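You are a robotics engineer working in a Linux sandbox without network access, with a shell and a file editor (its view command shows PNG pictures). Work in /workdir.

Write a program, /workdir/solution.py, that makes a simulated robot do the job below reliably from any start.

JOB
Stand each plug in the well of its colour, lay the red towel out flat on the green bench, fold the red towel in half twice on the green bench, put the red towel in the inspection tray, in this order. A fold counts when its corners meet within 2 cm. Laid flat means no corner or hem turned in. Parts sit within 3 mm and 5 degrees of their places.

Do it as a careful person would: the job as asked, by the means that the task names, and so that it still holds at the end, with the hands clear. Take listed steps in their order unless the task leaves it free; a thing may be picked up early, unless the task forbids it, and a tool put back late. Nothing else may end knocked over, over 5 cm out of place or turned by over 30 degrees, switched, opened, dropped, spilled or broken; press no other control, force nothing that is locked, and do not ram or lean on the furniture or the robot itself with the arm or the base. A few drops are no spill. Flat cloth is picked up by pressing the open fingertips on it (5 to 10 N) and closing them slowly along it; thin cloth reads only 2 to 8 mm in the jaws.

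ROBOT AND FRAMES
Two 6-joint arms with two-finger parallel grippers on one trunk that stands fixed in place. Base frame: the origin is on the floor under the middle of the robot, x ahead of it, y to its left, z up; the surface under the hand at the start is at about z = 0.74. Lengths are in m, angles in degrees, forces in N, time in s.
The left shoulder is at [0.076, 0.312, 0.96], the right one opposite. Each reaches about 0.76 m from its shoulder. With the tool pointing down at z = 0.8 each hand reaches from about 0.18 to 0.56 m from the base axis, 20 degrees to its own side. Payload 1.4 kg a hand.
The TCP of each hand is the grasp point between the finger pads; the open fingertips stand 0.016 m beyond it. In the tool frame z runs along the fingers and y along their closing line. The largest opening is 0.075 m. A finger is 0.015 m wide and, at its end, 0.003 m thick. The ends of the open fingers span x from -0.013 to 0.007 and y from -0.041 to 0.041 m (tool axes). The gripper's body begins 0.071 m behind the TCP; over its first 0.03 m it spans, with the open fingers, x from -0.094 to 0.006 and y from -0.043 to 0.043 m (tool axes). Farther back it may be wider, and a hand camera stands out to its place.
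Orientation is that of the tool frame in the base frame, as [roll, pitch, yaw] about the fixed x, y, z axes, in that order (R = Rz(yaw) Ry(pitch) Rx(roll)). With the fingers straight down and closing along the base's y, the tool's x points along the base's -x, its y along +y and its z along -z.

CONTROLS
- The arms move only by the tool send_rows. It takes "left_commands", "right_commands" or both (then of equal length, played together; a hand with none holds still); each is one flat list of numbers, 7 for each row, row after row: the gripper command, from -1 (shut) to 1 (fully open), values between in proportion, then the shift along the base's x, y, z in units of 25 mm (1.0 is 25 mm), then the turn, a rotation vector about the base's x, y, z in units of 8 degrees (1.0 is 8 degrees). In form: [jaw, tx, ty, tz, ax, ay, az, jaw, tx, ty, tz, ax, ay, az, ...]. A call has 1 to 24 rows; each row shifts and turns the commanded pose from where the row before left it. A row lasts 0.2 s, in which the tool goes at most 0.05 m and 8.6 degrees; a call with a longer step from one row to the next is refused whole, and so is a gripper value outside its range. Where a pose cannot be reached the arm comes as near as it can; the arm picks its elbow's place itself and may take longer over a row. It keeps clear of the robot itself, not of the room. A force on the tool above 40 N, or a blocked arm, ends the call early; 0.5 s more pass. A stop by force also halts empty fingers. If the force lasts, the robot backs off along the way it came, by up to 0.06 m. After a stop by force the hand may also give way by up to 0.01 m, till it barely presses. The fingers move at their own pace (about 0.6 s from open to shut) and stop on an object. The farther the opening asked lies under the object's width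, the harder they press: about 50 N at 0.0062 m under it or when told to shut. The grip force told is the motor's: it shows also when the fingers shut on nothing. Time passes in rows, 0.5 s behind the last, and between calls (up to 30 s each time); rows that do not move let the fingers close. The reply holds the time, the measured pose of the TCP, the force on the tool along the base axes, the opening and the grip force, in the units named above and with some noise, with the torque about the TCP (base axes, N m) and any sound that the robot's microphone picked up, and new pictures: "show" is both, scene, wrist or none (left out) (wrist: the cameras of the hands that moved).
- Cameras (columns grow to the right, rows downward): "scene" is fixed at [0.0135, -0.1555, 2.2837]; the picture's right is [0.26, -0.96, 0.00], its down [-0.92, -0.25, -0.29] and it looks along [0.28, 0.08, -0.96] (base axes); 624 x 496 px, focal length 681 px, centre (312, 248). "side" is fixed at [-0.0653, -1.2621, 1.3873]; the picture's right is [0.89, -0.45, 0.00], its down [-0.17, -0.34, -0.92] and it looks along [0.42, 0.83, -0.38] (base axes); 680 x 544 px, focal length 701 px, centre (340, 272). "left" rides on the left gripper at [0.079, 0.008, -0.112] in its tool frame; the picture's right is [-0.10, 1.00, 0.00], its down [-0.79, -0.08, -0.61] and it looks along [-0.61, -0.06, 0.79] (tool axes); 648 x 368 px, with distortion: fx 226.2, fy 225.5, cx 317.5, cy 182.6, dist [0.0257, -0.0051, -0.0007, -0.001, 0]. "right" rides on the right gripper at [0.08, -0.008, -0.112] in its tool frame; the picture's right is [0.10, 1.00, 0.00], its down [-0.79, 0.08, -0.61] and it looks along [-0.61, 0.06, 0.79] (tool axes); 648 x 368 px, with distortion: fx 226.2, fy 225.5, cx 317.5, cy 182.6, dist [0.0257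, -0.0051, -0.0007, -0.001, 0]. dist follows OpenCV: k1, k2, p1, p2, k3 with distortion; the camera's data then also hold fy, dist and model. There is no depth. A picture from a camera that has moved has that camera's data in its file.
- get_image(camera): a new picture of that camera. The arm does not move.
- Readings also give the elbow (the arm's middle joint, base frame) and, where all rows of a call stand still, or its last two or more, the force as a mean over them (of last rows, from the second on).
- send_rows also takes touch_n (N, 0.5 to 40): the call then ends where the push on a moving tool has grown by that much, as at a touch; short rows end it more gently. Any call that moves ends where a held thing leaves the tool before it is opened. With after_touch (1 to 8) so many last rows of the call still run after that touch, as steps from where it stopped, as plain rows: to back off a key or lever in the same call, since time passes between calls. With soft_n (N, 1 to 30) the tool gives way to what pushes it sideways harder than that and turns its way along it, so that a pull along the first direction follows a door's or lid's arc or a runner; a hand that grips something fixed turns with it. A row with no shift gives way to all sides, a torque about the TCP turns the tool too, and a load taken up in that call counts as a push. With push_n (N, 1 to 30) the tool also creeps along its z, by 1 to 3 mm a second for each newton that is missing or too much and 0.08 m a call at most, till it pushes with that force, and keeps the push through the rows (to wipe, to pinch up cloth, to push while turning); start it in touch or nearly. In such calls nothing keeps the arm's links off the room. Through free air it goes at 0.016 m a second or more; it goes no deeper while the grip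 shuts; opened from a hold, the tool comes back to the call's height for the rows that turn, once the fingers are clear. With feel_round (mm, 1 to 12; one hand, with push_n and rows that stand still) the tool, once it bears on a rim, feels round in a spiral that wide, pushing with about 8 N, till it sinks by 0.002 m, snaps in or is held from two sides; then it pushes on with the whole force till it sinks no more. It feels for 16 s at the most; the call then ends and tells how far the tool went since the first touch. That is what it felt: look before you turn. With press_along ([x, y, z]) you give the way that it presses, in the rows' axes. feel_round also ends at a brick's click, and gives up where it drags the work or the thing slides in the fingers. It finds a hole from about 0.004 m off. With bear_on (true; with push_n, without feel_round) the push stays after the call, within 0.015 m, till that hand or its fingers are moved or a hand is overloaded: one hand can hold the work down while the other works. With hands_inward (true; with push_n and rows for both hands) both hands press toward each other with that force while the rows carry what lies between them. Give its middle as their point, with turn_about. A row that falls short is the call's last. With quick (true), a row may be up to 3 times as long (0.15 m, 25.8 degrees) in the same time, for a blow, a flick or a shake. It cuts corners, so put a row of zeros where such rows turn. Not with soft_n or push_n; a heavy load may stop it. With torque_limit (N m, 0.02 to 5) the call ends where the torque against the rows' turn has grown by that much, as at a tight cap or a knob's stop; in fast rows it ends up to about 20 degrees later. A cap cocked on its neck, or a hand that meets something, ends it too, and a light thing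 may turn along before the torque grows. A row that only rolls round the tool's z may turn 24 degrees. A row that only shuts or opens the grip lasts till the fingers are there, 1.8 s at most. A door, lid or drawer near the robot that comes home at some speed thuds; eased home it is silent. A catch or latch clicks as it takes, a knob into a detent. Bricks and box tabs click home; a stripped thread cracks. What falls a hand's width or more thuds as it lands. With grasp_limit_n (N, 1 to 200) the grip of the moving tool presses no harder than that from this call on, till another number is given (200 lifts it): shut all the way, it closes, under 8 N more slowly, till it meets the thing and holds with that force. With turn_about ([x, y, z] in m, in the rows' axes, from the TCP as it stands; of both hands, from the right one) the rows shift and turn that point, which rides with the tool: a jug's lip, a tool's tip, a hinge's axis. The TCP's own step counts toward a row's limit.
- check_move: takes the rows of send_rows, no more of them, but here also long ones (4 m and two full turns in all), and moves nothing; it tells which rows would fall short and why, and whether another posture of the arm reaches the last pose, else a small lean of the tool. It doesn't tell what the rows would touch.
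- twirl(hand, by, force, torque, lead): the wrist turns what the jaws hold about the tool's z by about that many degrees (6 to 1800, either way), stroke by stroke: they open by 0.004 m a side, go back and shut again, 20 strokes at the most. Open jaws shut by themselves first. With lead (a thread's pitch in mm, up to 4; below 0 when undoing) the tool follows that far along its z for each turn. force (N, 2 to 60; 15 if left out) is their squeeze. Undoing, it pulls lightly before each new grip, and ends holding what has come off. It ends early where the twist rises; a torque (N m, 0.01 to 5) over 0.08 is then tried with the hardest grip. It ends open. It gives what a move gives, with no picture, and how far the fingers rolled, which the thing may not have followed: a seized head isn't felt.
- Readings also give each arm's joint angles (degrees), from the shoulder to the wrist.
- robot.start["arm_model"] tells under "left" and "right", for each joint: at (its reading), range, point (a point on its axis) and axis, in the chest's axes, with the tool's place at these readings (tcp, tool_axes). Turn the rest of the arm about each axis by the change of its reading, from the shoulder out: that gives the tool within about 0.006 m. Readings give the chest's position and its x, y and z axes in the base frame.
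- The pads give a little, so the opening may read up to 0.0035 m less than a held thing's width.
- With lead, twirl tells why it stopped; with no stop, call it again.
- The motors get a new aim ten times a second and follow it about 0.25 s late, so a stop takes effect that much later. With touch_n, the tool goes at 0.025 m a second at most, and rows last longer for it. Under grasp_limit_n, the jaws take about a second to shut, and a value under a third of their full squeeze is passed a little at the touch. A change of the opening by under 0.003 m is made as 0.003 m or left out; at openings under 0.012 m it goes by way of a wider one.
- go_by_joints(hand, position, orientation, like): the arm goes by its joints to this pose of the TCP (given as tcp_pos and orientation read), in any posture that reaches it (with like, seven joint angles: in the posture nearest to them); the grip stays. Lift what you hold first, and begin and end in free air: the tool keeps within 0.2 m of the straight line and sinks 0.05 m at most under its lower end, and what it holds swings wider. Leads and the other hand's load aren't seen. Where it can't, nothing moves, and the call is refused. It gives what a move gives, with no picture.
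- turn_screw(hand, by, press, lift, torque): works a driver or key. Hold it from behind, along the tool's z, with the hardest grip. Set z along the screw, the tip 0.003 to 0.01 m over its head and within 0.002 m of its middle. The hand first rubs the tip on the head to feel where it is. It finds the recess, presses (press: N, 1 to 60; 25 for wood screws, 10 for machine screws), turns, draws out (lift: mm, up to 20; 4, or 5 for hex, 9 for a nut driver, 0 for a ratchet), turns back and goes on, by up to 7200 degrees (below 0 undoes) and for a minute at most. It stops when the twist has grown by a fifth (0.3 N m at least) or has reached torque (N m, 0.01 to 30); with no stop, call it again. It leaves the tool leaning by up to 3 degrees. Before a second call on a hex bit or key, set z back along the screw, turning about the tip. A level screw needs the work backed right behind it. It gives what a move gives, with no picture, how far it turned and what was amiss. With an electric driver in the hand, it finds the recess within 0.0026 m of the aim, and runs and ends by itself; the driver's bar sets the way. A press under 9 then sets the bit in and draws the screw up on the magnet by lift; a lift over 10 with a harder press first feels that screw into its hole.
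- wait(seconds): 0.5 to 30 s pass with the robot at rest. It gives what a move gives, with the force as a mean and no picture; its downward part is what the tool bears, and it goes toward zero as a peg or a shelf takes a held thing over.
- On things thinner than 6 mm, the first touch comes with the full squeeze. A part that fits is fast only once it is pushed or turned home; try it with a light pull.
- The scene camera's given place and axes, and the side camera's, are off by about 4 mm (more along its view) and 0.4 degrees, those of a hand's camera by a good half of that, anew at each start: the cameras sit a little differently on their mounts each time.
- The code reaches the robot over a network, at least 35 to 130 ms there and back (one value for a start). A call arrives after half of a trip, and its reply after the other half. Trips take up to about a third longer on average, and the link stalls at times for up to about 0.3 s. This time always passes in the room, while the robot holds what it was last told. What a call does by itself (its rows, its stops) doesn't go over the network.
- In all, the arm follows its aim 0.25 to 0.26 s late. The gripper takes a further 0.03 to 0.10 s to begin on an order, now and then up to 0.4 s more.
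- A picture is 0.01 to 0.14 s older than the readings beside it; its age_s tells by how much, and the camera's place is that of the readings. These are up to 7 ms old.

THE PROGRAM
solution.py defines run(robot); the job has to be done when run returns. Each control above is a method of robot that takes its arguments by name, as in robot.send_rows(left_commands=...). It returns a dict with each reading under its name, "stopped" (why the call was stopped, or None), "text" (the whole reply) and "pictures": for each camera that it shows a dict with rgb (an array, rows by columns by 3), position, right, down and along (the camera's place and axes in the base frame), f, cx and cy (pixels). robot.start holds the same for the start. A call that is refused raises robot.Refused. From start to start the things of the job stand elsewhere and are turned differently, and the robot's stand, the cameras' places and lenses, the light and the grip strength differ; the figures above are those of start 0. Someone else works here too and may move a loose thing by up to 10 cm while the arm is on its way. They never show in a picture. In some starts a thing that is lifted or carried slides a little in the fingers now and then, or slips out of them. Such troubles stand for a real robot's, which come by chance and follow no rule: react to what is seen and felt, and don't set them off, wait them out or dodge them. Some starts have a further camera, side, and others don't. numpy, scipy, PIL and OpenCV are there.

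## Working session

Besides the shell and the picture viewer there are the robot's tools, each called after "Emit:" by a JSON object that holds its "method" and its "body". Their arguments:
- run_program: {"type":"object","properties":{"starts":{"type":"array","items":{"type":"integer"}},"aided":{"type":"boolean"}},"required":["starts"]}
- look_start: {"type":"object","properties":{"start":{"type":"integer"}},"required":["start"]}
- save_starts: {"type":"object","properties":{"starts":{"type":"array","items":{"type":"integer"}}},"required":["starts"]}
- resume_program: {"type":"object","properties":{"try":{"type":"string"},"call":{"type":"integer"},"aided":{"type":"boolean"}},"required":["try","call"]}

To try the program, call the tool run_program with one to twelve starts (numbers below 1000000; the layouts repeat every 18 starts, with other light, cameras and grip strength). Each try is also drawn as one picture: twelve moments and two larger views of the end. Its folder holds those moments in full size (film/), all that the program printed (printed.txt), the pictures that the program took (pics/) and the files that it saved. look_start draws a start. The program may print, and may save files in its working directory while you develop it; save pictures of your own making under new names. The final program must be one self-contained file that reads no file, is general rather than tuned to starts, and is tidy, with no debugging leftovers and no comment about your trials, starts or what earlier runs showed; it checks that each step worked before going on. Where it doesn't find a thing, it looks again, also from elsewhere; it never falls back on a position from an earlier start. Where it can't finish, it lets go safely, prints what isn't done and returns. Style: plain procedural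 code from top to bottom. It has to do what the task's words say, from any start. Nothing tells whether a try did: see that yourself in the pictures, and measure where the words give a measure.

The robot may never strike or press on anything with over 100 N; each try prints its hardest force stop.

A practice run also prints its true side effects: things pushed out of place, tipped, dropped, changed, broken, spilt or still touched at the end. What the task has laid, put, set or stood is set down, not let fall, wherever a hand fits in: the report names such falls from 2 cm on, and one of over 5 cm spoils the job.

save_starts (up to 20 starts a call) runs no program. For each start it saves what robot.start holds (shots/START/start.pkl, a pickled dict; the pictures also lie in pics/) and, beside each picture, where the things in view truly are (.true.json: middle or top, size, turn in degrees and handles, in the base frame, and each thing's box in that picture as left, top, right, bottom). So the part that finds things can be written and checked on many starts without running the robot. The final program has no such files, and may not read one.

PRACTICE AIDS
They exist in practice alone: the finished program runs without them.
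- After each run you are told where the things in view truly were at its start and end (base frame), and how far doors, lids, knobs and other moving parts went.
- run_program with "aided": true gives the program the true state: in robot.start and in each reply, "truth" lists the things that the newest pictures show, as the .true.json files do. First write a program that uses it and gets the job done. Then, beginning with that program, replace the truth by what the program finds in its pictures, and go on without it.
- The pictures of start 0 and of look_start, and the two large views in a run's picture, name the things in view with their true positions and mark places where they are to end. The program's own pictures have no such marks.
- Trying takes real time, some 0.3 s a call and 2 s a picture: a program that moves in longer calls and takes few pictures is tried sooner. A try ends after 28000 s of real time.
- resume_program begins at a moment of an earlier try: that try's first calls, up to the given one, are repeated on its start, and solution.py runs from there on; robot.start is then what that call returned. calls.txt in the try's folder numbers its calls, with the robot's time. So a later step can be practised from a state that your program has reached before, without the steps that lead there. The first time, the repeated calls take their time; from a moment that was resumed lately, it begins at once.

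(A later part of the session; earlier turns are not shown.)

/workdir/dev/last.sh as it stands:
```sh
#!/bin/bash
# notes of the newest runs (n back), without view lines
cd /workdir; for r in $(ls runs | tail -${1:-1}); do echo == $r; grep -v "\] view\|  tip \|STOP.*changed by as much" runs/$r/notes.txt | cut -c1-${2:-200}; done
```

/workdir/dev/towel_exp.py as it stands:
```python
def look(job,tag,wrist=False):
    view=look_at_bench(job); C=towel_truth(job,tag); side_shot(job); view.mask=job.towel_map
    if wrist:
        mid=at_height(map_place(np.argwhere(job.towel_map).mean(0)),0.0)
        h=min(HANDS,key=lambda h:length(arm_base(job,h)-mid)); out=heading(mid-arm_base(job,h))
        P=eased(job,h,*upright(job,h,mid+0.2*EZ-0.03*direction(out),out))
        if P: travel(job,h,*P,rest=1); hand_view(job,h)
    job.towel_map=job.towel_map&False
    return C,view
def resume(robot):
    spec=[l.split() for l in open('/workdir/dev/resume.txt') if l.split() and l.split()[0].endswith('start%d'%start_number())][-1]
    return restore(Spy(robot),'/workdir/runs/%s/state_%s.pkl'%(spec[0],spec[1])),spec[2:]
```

```bash
cd /workdir; dev/last.sh 1 260; python3 dev/tw.py 1 side,scene 7 220 2
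```

```text
== 029_start6
[493] TOWEL begin [ 0.034  0.273  0.001 -0.313  0.24   0.005 -0.296 -0.088  0.015  0.048 -0.081  0.001] open 0.98 top 0.015 sides [0.354 0.349 0.329 0.344]
[494] SHAPE begin 0.975 [351.261 351.908 347.72  344.048] [ 6.36   9.701 15.631  9.007] meet [ 0.049 -0.079  0.036  0.272 -0.316  0.253 -0.295 -0.095] pair gaps [348.589 489.303 354.277 328.592 483.092 344.356]
[494] CHECKPOINT begin call 494 clock 819.4
[494] PLAN 1.8309 [('left', array([-0.133,  0.249,  0.   ]), -87, 12), ('right', array([-0.118, -0.072,  0.   ]), 93, 0)]
[507] STOP stopped in row 7 (right hand): the held thing left the tool; the commanded pose is now the measured one
[509] pinched left [-0.134  0.246  0.019] F [-0.4, -0.1, 7.5] w 0.0108 33.1  [-0.015 -0.491  2.183] [-0.31  -0.296  2.085]
[509] pinched right [-0.117 -0.077  0.018] F [-1.3, 0.9, 8.6] w 0.0069 37.0  [-0.575 -0.096  0.891] [ 0.141 -2.365  2.485]
[514]   taut 2 0.3305 [4.059 4.591]
[516] TOWEL hanging [ 0.004  0.247  0.041 -0.012  0.241  0.031 -0.015 -0.085  0.025 -0.002 -0.1    0.056] open 0.07 top 0.207 sides [0.347 0.02  0.326 0.037]
[519] TOWEL laid [-0.095  0.251  0.001 -0.128  0.241  0.001 -0.137 -0.093  0.001 -0.11  -0.102  0.004] open 0.42 top 0.03 sides [0.353 0.034 0.334 0.029]
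[525] TOWEL f1 [-0.099  0.248  0.001 -0.132  0.237  0.001 -0.128 -0.096  0.001 -0.1   -0.104  0.002] open 0.47 top 0.019 sides [0.352 0.035 0.333 0.029]
[526] SHAPE f1 0.447 [355.486 164.719 351.424 150.899] [ 6.642 13.05   1.264  9.711] meet [-0.097 -0.102 -0.097  0.254 -0.262  0.247 -0.248 -0.104] pair gaps [ 34.785 345.22  352.003 333.024 342.5    29.138]
[526] CHECKPOINT f1 call 526 clock 879.7
[526] PLAN 0.9985 [('right', array([-0.176,  0.082,  0.   ]), 1, 12)]
[537] pinched right [-0.172  0.081  0.018] F [-1.0, -1.1, 6.9] w 0.003 33.9  [ 0.837 -0.779  1.427] [ 1.825 -0.675  1.551]
[538] THIN
[541] TOWEL hanging [-0.02   0.158  0.043 -0.039  0.144  0.035 -0.046  0.142  0.024 -0.046  0.114  0.028] open 0.09 top 0.205 sides [0.053 0.025 0.013 0.028]
[544] TOWEL laid [-0.041  0.05   0.022 -0.038  0.052  0.012 -0.041  0.048  0.028 -0.036  0.03   0.001] open 0.22 top 0.033 sides [0.029 0.011 0.017 0.033]
[548] TOWEL f2 [-0.037  0.052  0.022 -0.037  0.053  0.01  -0.037  0.05   0.028 -0.036  0.03   0.001] open 0.24 top 0.033 sides [0.03  0.012 0.018 0.034]
[551] SHAPE f2 0.227 [196.173 185.255 172.573 126.595] [  6.549  17.076  16.133 -17.482] meet [-0.024 -0.126 -0.026  0.07  -0.21   0.05  -0.15  -0.112] pair gaps [12.042  6.325 30.43  18.248 24.718 33.615]
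[551] CHECKPOINT f2 call 551 clock 927.2
[551] PLAN 0.1359 [('right', array([-0.086, -0.111,  0.   ]), -6, 0)]
[560] pinched right [-0.089 -0.092  0.019] F [-1.4, -2.0, 7.2] w 0.0036 35.1  [-0.674  0.071  3.002] [-0.857 18.383  3.071]
[564] TOWEL hanging [-0.019 -0.025  0.014 -0.022 -0.031  0.011 -0.02  -0.039  0.027 -0.026 -0.052  0.001] open 0.18 top 0.118 sides [0.031 0.007 0.018 0.03 ]
[566] TOWEL laid [-0.029 -0.21   0.032 -0.031 -0.212  0.014 -0.03  -0.211  0.041 -0.023 -0.212  0.005] open 0.21 top 0.054 sides [0.028 0.018 0.027 0.037]
[570] TOWEL tray [-0.029 -0.209  0.03  -0.031 -0.212  0.012 -0.029 -0.209  0.038 -0.023 -0.212  0.005] open 0.23 top 0.039 sides [0.026 0.018 0.026 0.034]
[573] SHAPE tray 0.226 [168.554 148.363 196.026 166.881] [ 8.187  6.158  8.386 14.941] meet [-0.181 -0.176 -0.181 -0.344 -0.039 -0.387 -0.015 -0.192] pair gaps [18.358  8.    25.884 26.249 10.63  33.675]
[573] CHECKPOINT tray call 573 clock 959.5
13
```

View /workdir/dev/a.png

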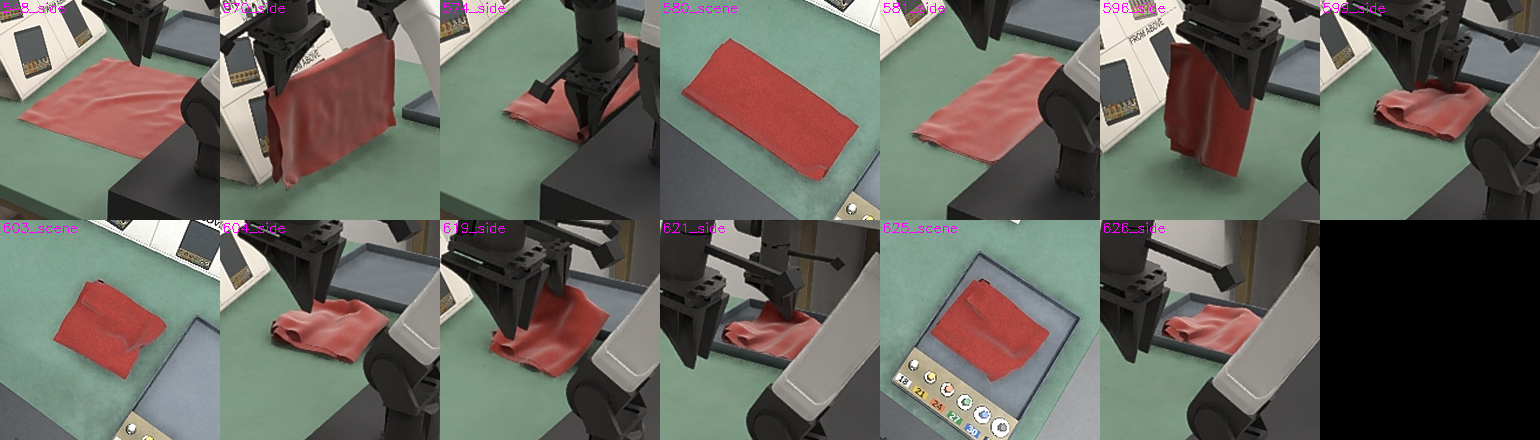

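```bash
cd /workdir; ls runs/029_start6/pics | tail -12 | tr '\n' ' '; python3 - <<'E'
import cv2,numpy as np,glob
fs=sorted(glob.glob('runs/029_start6/pics/6*_right.png')+glob.glob('runs/029_start6/pics/6*_left.png')); print(fs)
ims=[cv2.imread(f) for f in fs[:2]]
def enh(i):
    g=i.astype(np.float32).sum(2); d=np.log(g+20); d=cv2.GaussianBlur(d,(0,0),0.8)-cv2.GaussianBlur(d,(0,0),5); return cv2.cvtColor(np.clip(128+1000*d,0,255).astype(np.uint8),cv2.COLOR_GRAY2BGR)
cv2.imwrite('dev/a.png',np.vstack([np.hstack(ims),np.hstack([enh(a) for a in ims])]))
E
```

```text
609_right.json 609_right.png 619_side.json 619_side.png 621_side.json 621_side.png 625_scene.json 625_scene.png 626_side.json 626_side.png 628_right.json 628_right.png ['runs/029_start6/pics/606_right.png', 'runs/029_start6/pics/609_right.png', 'runs/029_start6/pics/628_right.png']
```

View /workdir/dev/a.png

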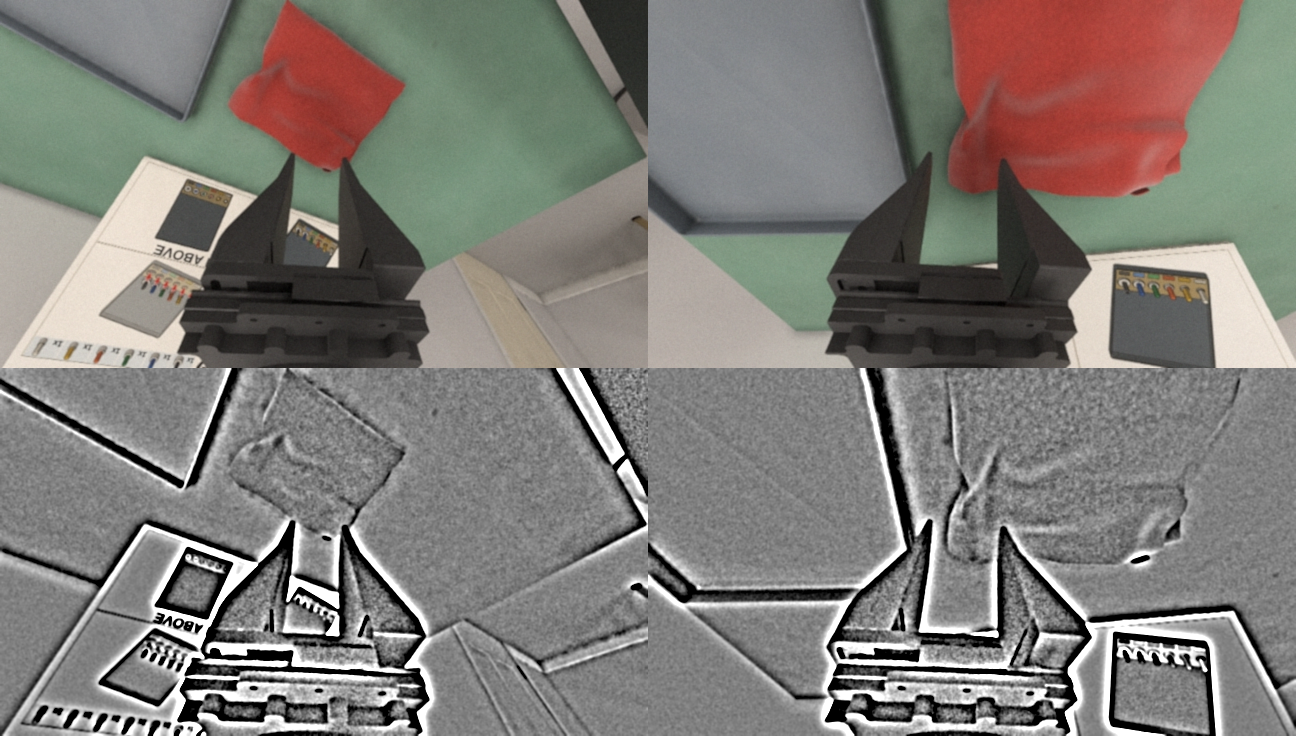

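```bash
cd /workdir; ls src dev | head -100; wc -l src/*.py; cat dev/build.sh dev/go.sh
```

```text
dev:
_all.py
a.png
all_body.py
b.png
base0.py
build.sh
call.txt
call14.txt
call5.txt
call6.txt
devtools.py
ends.py
exp_cal.py
exp_now.py
exp_p1.py
exp_p2.py
exp_p3.py
exp_t1.py
exp_t2.py
exp_t3.py
exp_t4.py
exp_t5.py
fit0.py
fit1.py
fit2.py
fit3.py
fit4.py
fit5.py
fit6.py
fit7.py
fit8.py
fits.pkl
go.sh
last.sh
lib.py
mk2.py
mk3.py
mkset.py
obs.pkl
pics.py
resume.txt
scenes0.png
scenes1.png
scenes2.png
set.pkl
set2.pkl
set3.pkl
t1.py
t10.py
t11.py
t12.py
t13.py
t14.py
t15.py
t16.py
t17.py
t18.py
t19.py
t2.py
t20.py
t21.py
t22.py
t23.py
t24.py
t25.py
t26.py
t27.py
t28.py
t29.py
t3.py
t30.py
t31.py
t32.py
t33.py
t34.py
t35.py
t36.py
t37.py
t38.py
t39.py
t3_body.py
t4.py
t4_body.py
t5.py
t5_body.py
t6.py
t6_body.py
t7.py
t7_body.py
t8.py
t8_body.py
t9.py
tl.sh
towel_exp.py
tw.py

src:
00_head.py
10_geometry.py
    72 src/00_head.py
   136 src/10_geometry.py
   102 src/20_arm.py
   205 src/30_views.py
   223 src/40_motion.py
   199 src/50_calibrate.py
   181 src/55_handles.py
   117 src/60_plugs.py
   279 src/62_plug_moves.py
   176 src/70_cloth_moves.py
    91 src/72_outline.py
   188 src/74_spread.py
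    99 src/76_fold.py
  2068 total
#!/bin/bash
# usage: build.sh [experiment.py]   (dev build)   |   build.sh final
cd /workdir
if [ "$1" == "final" ]; then
  cat src/*.py | grep -v '#DEV$' > solution.py
elif [ -n "$1" ]; then
  cat $(ls src/*.py | grep -v 90_) dev/devtools.py dev/$1 > solution.py
else
  cat src/*.py dev/devtools.py > solution.py
fi
python3 -m py_compile solution.py && wc -l solution.py
#!/bin/bash
# go.sh body.py RUN STATE [CALL] [args]: build an experiment that resumes from that state
cd /workdir; body=$1; run=$2; st=$3; call=$4; shift 4
[ "$call" == "-" ] && call=$(python3 -c "
import re;print([l.split('call')[1].split()[0] for l in open('runs/$run/notes.txt') if 'CHECKPOINT $st ' in l][-1])")
echo "$run $st $@" >> dev/resume.txt; echo $((call+1)) > dev/call${run##*start}.txt
cat dev/towel_exp.py dev/$body > dev/exp_now.py; dev/build.sh exp_now.py; echo resume $run call $call
```

```bash
cd /workdir; cat src/00_head.py src/10_geometry.py src/20_arm.py
```

```text
"""Stand six plugs in their wells, then flatten a towel, fold it twice and lay it in the tray.

All places are kept in the bench frame: origin in the middle of the bench top, x away from
the robot, y to its left, z up. Lengths are in m.
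"""
import itertools
from types import SimpleNamespace as Record

import cv2
import numpy as np
from scipy import ndimage
from scipy.optimize import least_squares

EX, EY, EZ = np.eye(3)
HANDS = ("left", "right")

# The things of the job.
BENCH_Z = 0.74
BENCH_HALF = np.array([0.3497, 0.4593])
BENCH_BEVEL = 0.0012
RACK_TOP = 0.024
RACK_HALF = np.array([0.0385, 0.1203])
WELLS_MIDDLE = np.array([0.0078, 0.0019, 0.0])
WELL_PITCH = 0.040
WELL_FLOOR = 0.008
TRAY_FLOOR = 0.004
TRAY_AHEAD = 0.161
TRAY_HALF = 0.119
COLOURS = ("white", "yellow", "orange", "green", "blue", "black")
FOOT_RADIUS = {colour: 0.009 + 0.0015 * i for i, colour in enumerate(COLOURS)}
FOOT_TOP = 0.020
PLUG_TOP = 0.056
PLUG_ROW = ([-0.012, -0.112, 0.0], [0.012, 0.112, WELL_FLOOR + PLUG_TOP])
HANDLE_RADIUS = 0.0072
LYING_HEIGHT = 0.0095
LYING_TILT = dict(zip(COLOURS, np.radians([93, 96, 97, 100, 100, 94])))
TOWEL_SIDE = 0.352

# The robot.
ARM_BASE = {"left": np.array([0.06, 0.3, 0.96]), "right": np.array([0.06, -0.3, 0.96])}
SHOULDER_OUT, UPPER_ARM, FOREARM, WRIST = 0.02, 0.264, 0.2523, 0.074
FOREARM_BEND = np.radians(13.76)
TCP_FROM_WRIST = np.array([0.044, 0.0, 0.1665])
JOINT_RANGE = np.radians([[-148, 148], [-88, 118], [22, 175], [-88, 88], [-88, 88], [-118, 118]])
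SLAB = ([-0.10, -0.43, 0.797], [0.16, 0.43, 0.86])
POST = ([-0.14, -0.05, 0.0], [-0.02, 0.05, 2.0])
FULL_OPEN = 0.075
TIP = 0.016

# Handling the plugs.
GRIP_HEIGHT = 0.045
PLUG_OPENING = 0.030
CARRY_RISE = 0.09
RELAY_COST = 3.0
HOLDS = list(itertools.product(HANDS, (0, 12, 24, 36, 46, 54, 60, -15, -30, -42, -48)))
TOUCH = 12.0

# Handling the towel.
CLOTH_LEAST = 0.0007
LONGEST_HANG = 0.47

# The map of the bench: x down the rows, y along the columns.
CELL = 0.002
MAP_HALF = BENCH_HALF + 0.10


class Trouble(Exception):
    """A step of the job could not be done."""


class Slipped(Exception):
    """A hand has lost what it held."""


# ---------------------------------------------------------------- geometry

def unit(v):
    v = np.asarray(v, float)
    return v / np.maximum(np.linalg.norm(v, axis=-1, keepdims=True), 1e-12)


def length(v):
    return np.linalg.norm(v, axis=-1)


def rotation(vector):
    return cv2.Rodrigues(np.asarray(vector, float))[0]


def rotation_vector(matrix):
    return cv2.Rodrigues(np.ascontiguousarray(matrix))[0].ravel()


def at_height(xy, z):
    xy = np.asarray(xy, float)[..., :2]
    return np.concatenate([xy, np.full(xy.shape[:-1] + (1,), z)], -1)


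def heading(v):
    return np.arctan2(v[1], v[0])


def direction(angle):
    return np.array([np.cos(angle), np.sin(angle), 0.0])


def tool_axes(yaw, lean=0.0, toward=None):
    """Fingers down with the camera behind them as seen along yaw, then leant so that
    the fingers point toward a heading (by default toward yaw)."""
    toward = yaw if toward is None else toward
    return rotation(np.cross(direction(toward), EZ) * lean) @ rotation(EZ * yaw) @ np.diag([-1.0, 1.0, -1.0])


def project(view, points):
    local = (np.asarray(points, float) - view.place) @ view.axes
    x, y = np.moveaxis(local[..., :2] / np.maximum(local[..., 2:], 1e-4), -1, 0)
    k1, k2, p1, p2, k3 = view.dist
    r2 = np.minimum(x * x + y * y, 4.0)
    gain = 1 + k1 * r2 + k2 * r2 ** 2 + k3 * r2 ** 3
    bent = [x * gain + 2 * p1 * x * y + p2 * (r2 + 2 * x * x), y * gain + p1 * (r2 + 2 * y * y) + 2 * p2 * x * y]
    return np.stack(bent, -1) * view.focal + view.centre


def rays(view, pixels):
    pixels = np.asarray(pixels, float)
    lens = np.array([[view.focal[0], 0, view.centre[0]], [0, view.focal[1], view.centre[1]], [0, 0, 1]])
    flat = cv2.undistortPoints(pixels.reshape(-1, 1, 2), lens, view.dist).reshape(pixels.shape)
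    return unit(at_height(flat, 1.0) @ view.axes.T)


def on_plane(view, pixels, z=0.0):
    ray = rays(view, pixels)
    return view.place + ray * ((z - view.place[2]) / np.minimum(ray[..., 2:], -1e-3))


def in_picture(view, pixels, border=1):
    height, width = view.rgb.shape[:2]
    return np.all((pixels >= border) & (pixels <= np.array([width, height]) - 1 - border), -1)


def sample(image, pixels):
    """Values of an image between its pixels."""
    pixels = np.asarray(pixels, np.float32)
    flat = pixels.reshape(-1, 2)
    flat = np.vstack([flat, np.zeros((-len(flat) % 256, 2), np.float32)]).reshape(-1, 256, 2)
    values = cv2.remap(image.astype(np.float32, copy=False), flat, None, cv2.INTER_LINEAR,
                       borderMode=cv2.BORDER_REPLICATE)
    return values.reshape((-1,) + image.shape[2:])[:pixels.size // 2].reshape(pixels.shape[:-1] + image.shape[2:])


def shape_mask(view, corners):
    """The pixels that a convex shape covers."""
    points = np.vstack([np.linspace(a, b, 12) for a, b in itertools.combinations(corners, 2)])
    points = points[unit(points - view.place) @ view.axes[:, 2] > 0.45]
    mask = np.zeros(view.light.shape, np.uint8)
    if len(points) > 2:
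        cv2.fillConvexPoly(mask, cv2.convexHull(np.round(project(view, points)).astype(np.int32)), 1)
    return mask > 0


def nudged(view, change):
    """The view with its camera shifted by change[:3] and turned by change[3:]."""
    return Record(**{**vars(view), "place": view.place + change[:3], "axes": rotation(change[3:]) @ view.axes})


def map_points(z=0.0):
    x, y = (np.arange(-half, half, CELL) + CELL / 2 for half in MAP_HALF)
    return at_height(np.stack(np.meshgrid(x, y, indexing="ij"), -1), z)


def map_place(cells):
    return (np.asarray(cells, float) + 0.5) * CELL - MAP_HALF


def map_value(chart, points):
    cells = (np.asarray(points, float)[..., :2] + MAP_HALF) / CELL - 0.5
    return sample(chart, cells[..., ::-1])


def top_view(view, image, z=0.0):
    """An image of this view, laid out on the map at height z; zero where the view ends."""
    pixels = project(view, map_points(z)).astype(np.float32)
    return cv2.remap(image.astype(np.float32), pixels, None, cv2.INTER_LINEAR)


def blobs(mask):
    """The connected parts of a mask, largest first."""
    count, labels, stats, _ = cv2.connectedComponentsWithStats(mask.astype(np.uint8))
    order = 1 + np.argsort(-stats[1:, cv2.CC_STAT_AREA])
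    return [labels == i for i in order[:12]]


def disc(radius):
    return cv2.getStructuringElement(cv2.MORPH_ELLIPSE, (2 * radius + 1, 2 * radius + 1))


def grown(mask, radius):
    return cv2.dilate(mask.astype(np.uint8), disc(radius)) > 0


def shrunk(mask, radius):
    return cv2.erode(mask.astype(np.uint8), disc(radius)) > 0


def bounding_rectangle(points):
    """Middle, short and long side, and the heading of the short side."""
    middle, (a, b), angle = cv2.minAreaRect(np.asarray(points, np.float32)[:, :2] * 1000)
    return np.array(middle) / 1000, min(a, b) / 1000, max(a, b) / 1000, np.radians(angle + (0 if a < b else 90))


# ---------------------------------------------------------------- the arm and its errors

def chain(hand, q):
    """TCP, tool axes, and the places of shoulder, elbow and the two wrist joints, in the base frame."""
    axes = rotation(EZ * q[0])
    shoulder = ARM_BASE[hand] + SHOULDER_OUT * axes[:, 0]
    along = lambda angle: np.sin(angle) * axes[:, 0] + np.cos(angle) * EZ
    elbow = shoulder + UPPER_ARM * along(q[1])
    wrist = elbow + FOREARM * along(q[1] + q[2] - FOREARM_BEND)
    cuff = wrist + WRIST * along(q[1] + q[2] + q[3])
    tool = axes @ rotation(EY * (q[1] + q[2] + q[3])) @ rotation(EX * q[4]) @ rotation(EZ * q[5])
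    return cuff + tool @ TCP_FROM_WRIST, tool, np.array([shoulder, elbow, wrist, cuff])


def joints_for(hand, place, axes):
    """Joint angles for a pose in the base frame; the elbow's is far out of range if the pose is too far."""
    cuff = place - axes @ TCP_FROM_WRIST - ARM_BASE[hand]
    turn = heading(cuff)
    local = rotation(-EZ * turn) @ axes
    pitch = np.arctan2(local[0, 2], local[2, 2]) % (2 * np.pi)
    out = length(cuff[:2]) - SHOULDER_OUT - WRIST * np.sin(pitch)
    up = cuff[2] - WRIST * np.cos(pitch)
    cosine = (out ** 2 + up ** 2 - UPPER_ARM ** 2 - FOREARM ** 2) / (2 * UPPER_ARM * FOREARM)
    bend = np.arccos(np.clip(cosine, -1, 1)) - 3 * max(cosine - 1, 0)
    lift = np.arctan2(out, up) - np.arctan2(FOREARM * np.sin(bend), UPPER_ARM + FOREARM * np.cos(bend))
    return np.array([turn, lift, bend + FOREARM_BEND, pitch - lift - bend - FOREARM_BEND,
                     -np.arcsin(np.clip(local[1, 2], -1, 1)), np.arctan2(local[1, 0], local[1, 1])])


def read_pose(reply, hand):
    roll, pitch, yaw = np.radians(reply[hand + "_orientation"])
    return np.array(reply[hand + "_tcp_pos"]), rotation(EZ * yaw) @ rotation(EY * pitch) @ rotation(EX * roll)


def read_joints(job, hand):
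    return joints_for(hand, *read_pose(job.reply, hand))


def joint_errors(q, errors):
    """Offsets of the six joints, with the sag of the three that carry the arm."""
    hand_load = 0.2 * np.sin(q[1] + q[2] + q[3])
    elbow_load = 0.8 * np.sin(q[1] + q[2] - FOREARM_BEND) + hand_load
    loads = np.array([1.2 * np.sin(q[1]) + elbow_load, elbow_load, hand_load])
    return errors[:6] + np.r_[0, errors[6:9] * loads, 0, 0]


def true_pose(job, hand, q, errors=None):
    """Where the tool really is on the bench when the motors read q."""
    errors = job.arms[hand].errors if errors is None else errors
    place, axes, _ = chain(hand, q + joint_errors(q, errors))
    tilt = rotation([*errors[18:20], 0.0])
    return (ARM_BASE[hand] + errors[9:12] + tilt @ (place - ARM_BASE[hand]) - job.origin) @ job.frame, job.frame.T @ tilt @ axes


def motor_joints(job, hand, place, axes):
    """What the motors must read for the tool to be really at this pose."""
    errors = job.arms[hand].errors
    tilt = rotation([*errors[18:20], 0.0])
    from_base = job.frame @ place + job.origin - errors[9:12] - ARM_BASE[hand]
    q = joints_for(hand, ARM_BASE[hand] + from_base @ tilt, tilt.T @ job.frame @ axes)
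    return q - joint_errors(q - joint_errors(q, errors), errors)


def pose(job, hand):
    return true_pose(job, hand, read_joints(job, hand))


def slack(q):
    """Degrees left to the nearest end of a joint's range."""
    return np.degrees(np.minimum(q - JOINT_RANGE[:, 0], JOINT_RANGE[:, 1] - q).min())


def reach(job, hand, place, axes):
    return slack(motor_joints(job, hand, np.asarray(place, float), axes))


def arm_base(job, hand):
    return (ARM_BASE[hand] - job.origin) @ job.frame


def camera_pose(job, hand, q, errors):
    """Place and axes of a hand's camera."""
    place, axes = true_pose(job, hand, q, errors)
    arm = job.arms[hand]
    return place + axes @ (arm.mount_place + errors[12:15]), axes @ rotation(errors[15:18]) @ arm.mount_axes


def new_arm(start, hand):
    """The errors of an arm: 6 joint offsets, 3 sags, the shift of its base, shift and turn of its camera, 2 base tilts."""
    place, axes = read_pose(start, hand)
    view = raw_view(start["pictures"][hand])
    usual_errors = np.r_[np.radians([0, 0.25, -0.1, 0, 0, 0, 0.33, 0.6, 0.5]), 0.002, 0, -0.0037, 0, 0, -0.002, 0, 0, 0, 0, -0.015]
    spread = np.r_[np.radians([0.7, 0.7, 0.7, 3.2, 2.0, 2.0, 0.3, 0.6, 0.5]), [0.006] * 3, [0.002] * 3, [0.005] * 3, 0.004, 0.006]
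    # The readings are about right at the fingertips, so a joint's offset comes with a shift that offsets it.
    link = np.eye(len(spread))
    usual = np.radians([0, 25, 95, 55, 0, 0])
    for i in range(6):
        link[9:12, i] = (chain(hand, usual)[0] - chain(hand, usual + 1e-4 * np.eye(6)[i])[0]) / 1e-4
    return Record(errors=usual_errors, doubt=link @ np.diag(spread ** 2) @ link.T, opening=start[hand + "_grip_width"],
                  least_width=-1.0, mount_place=axes.T @ (view.place - place), mount_axes=axes.T @ view.axes)
```

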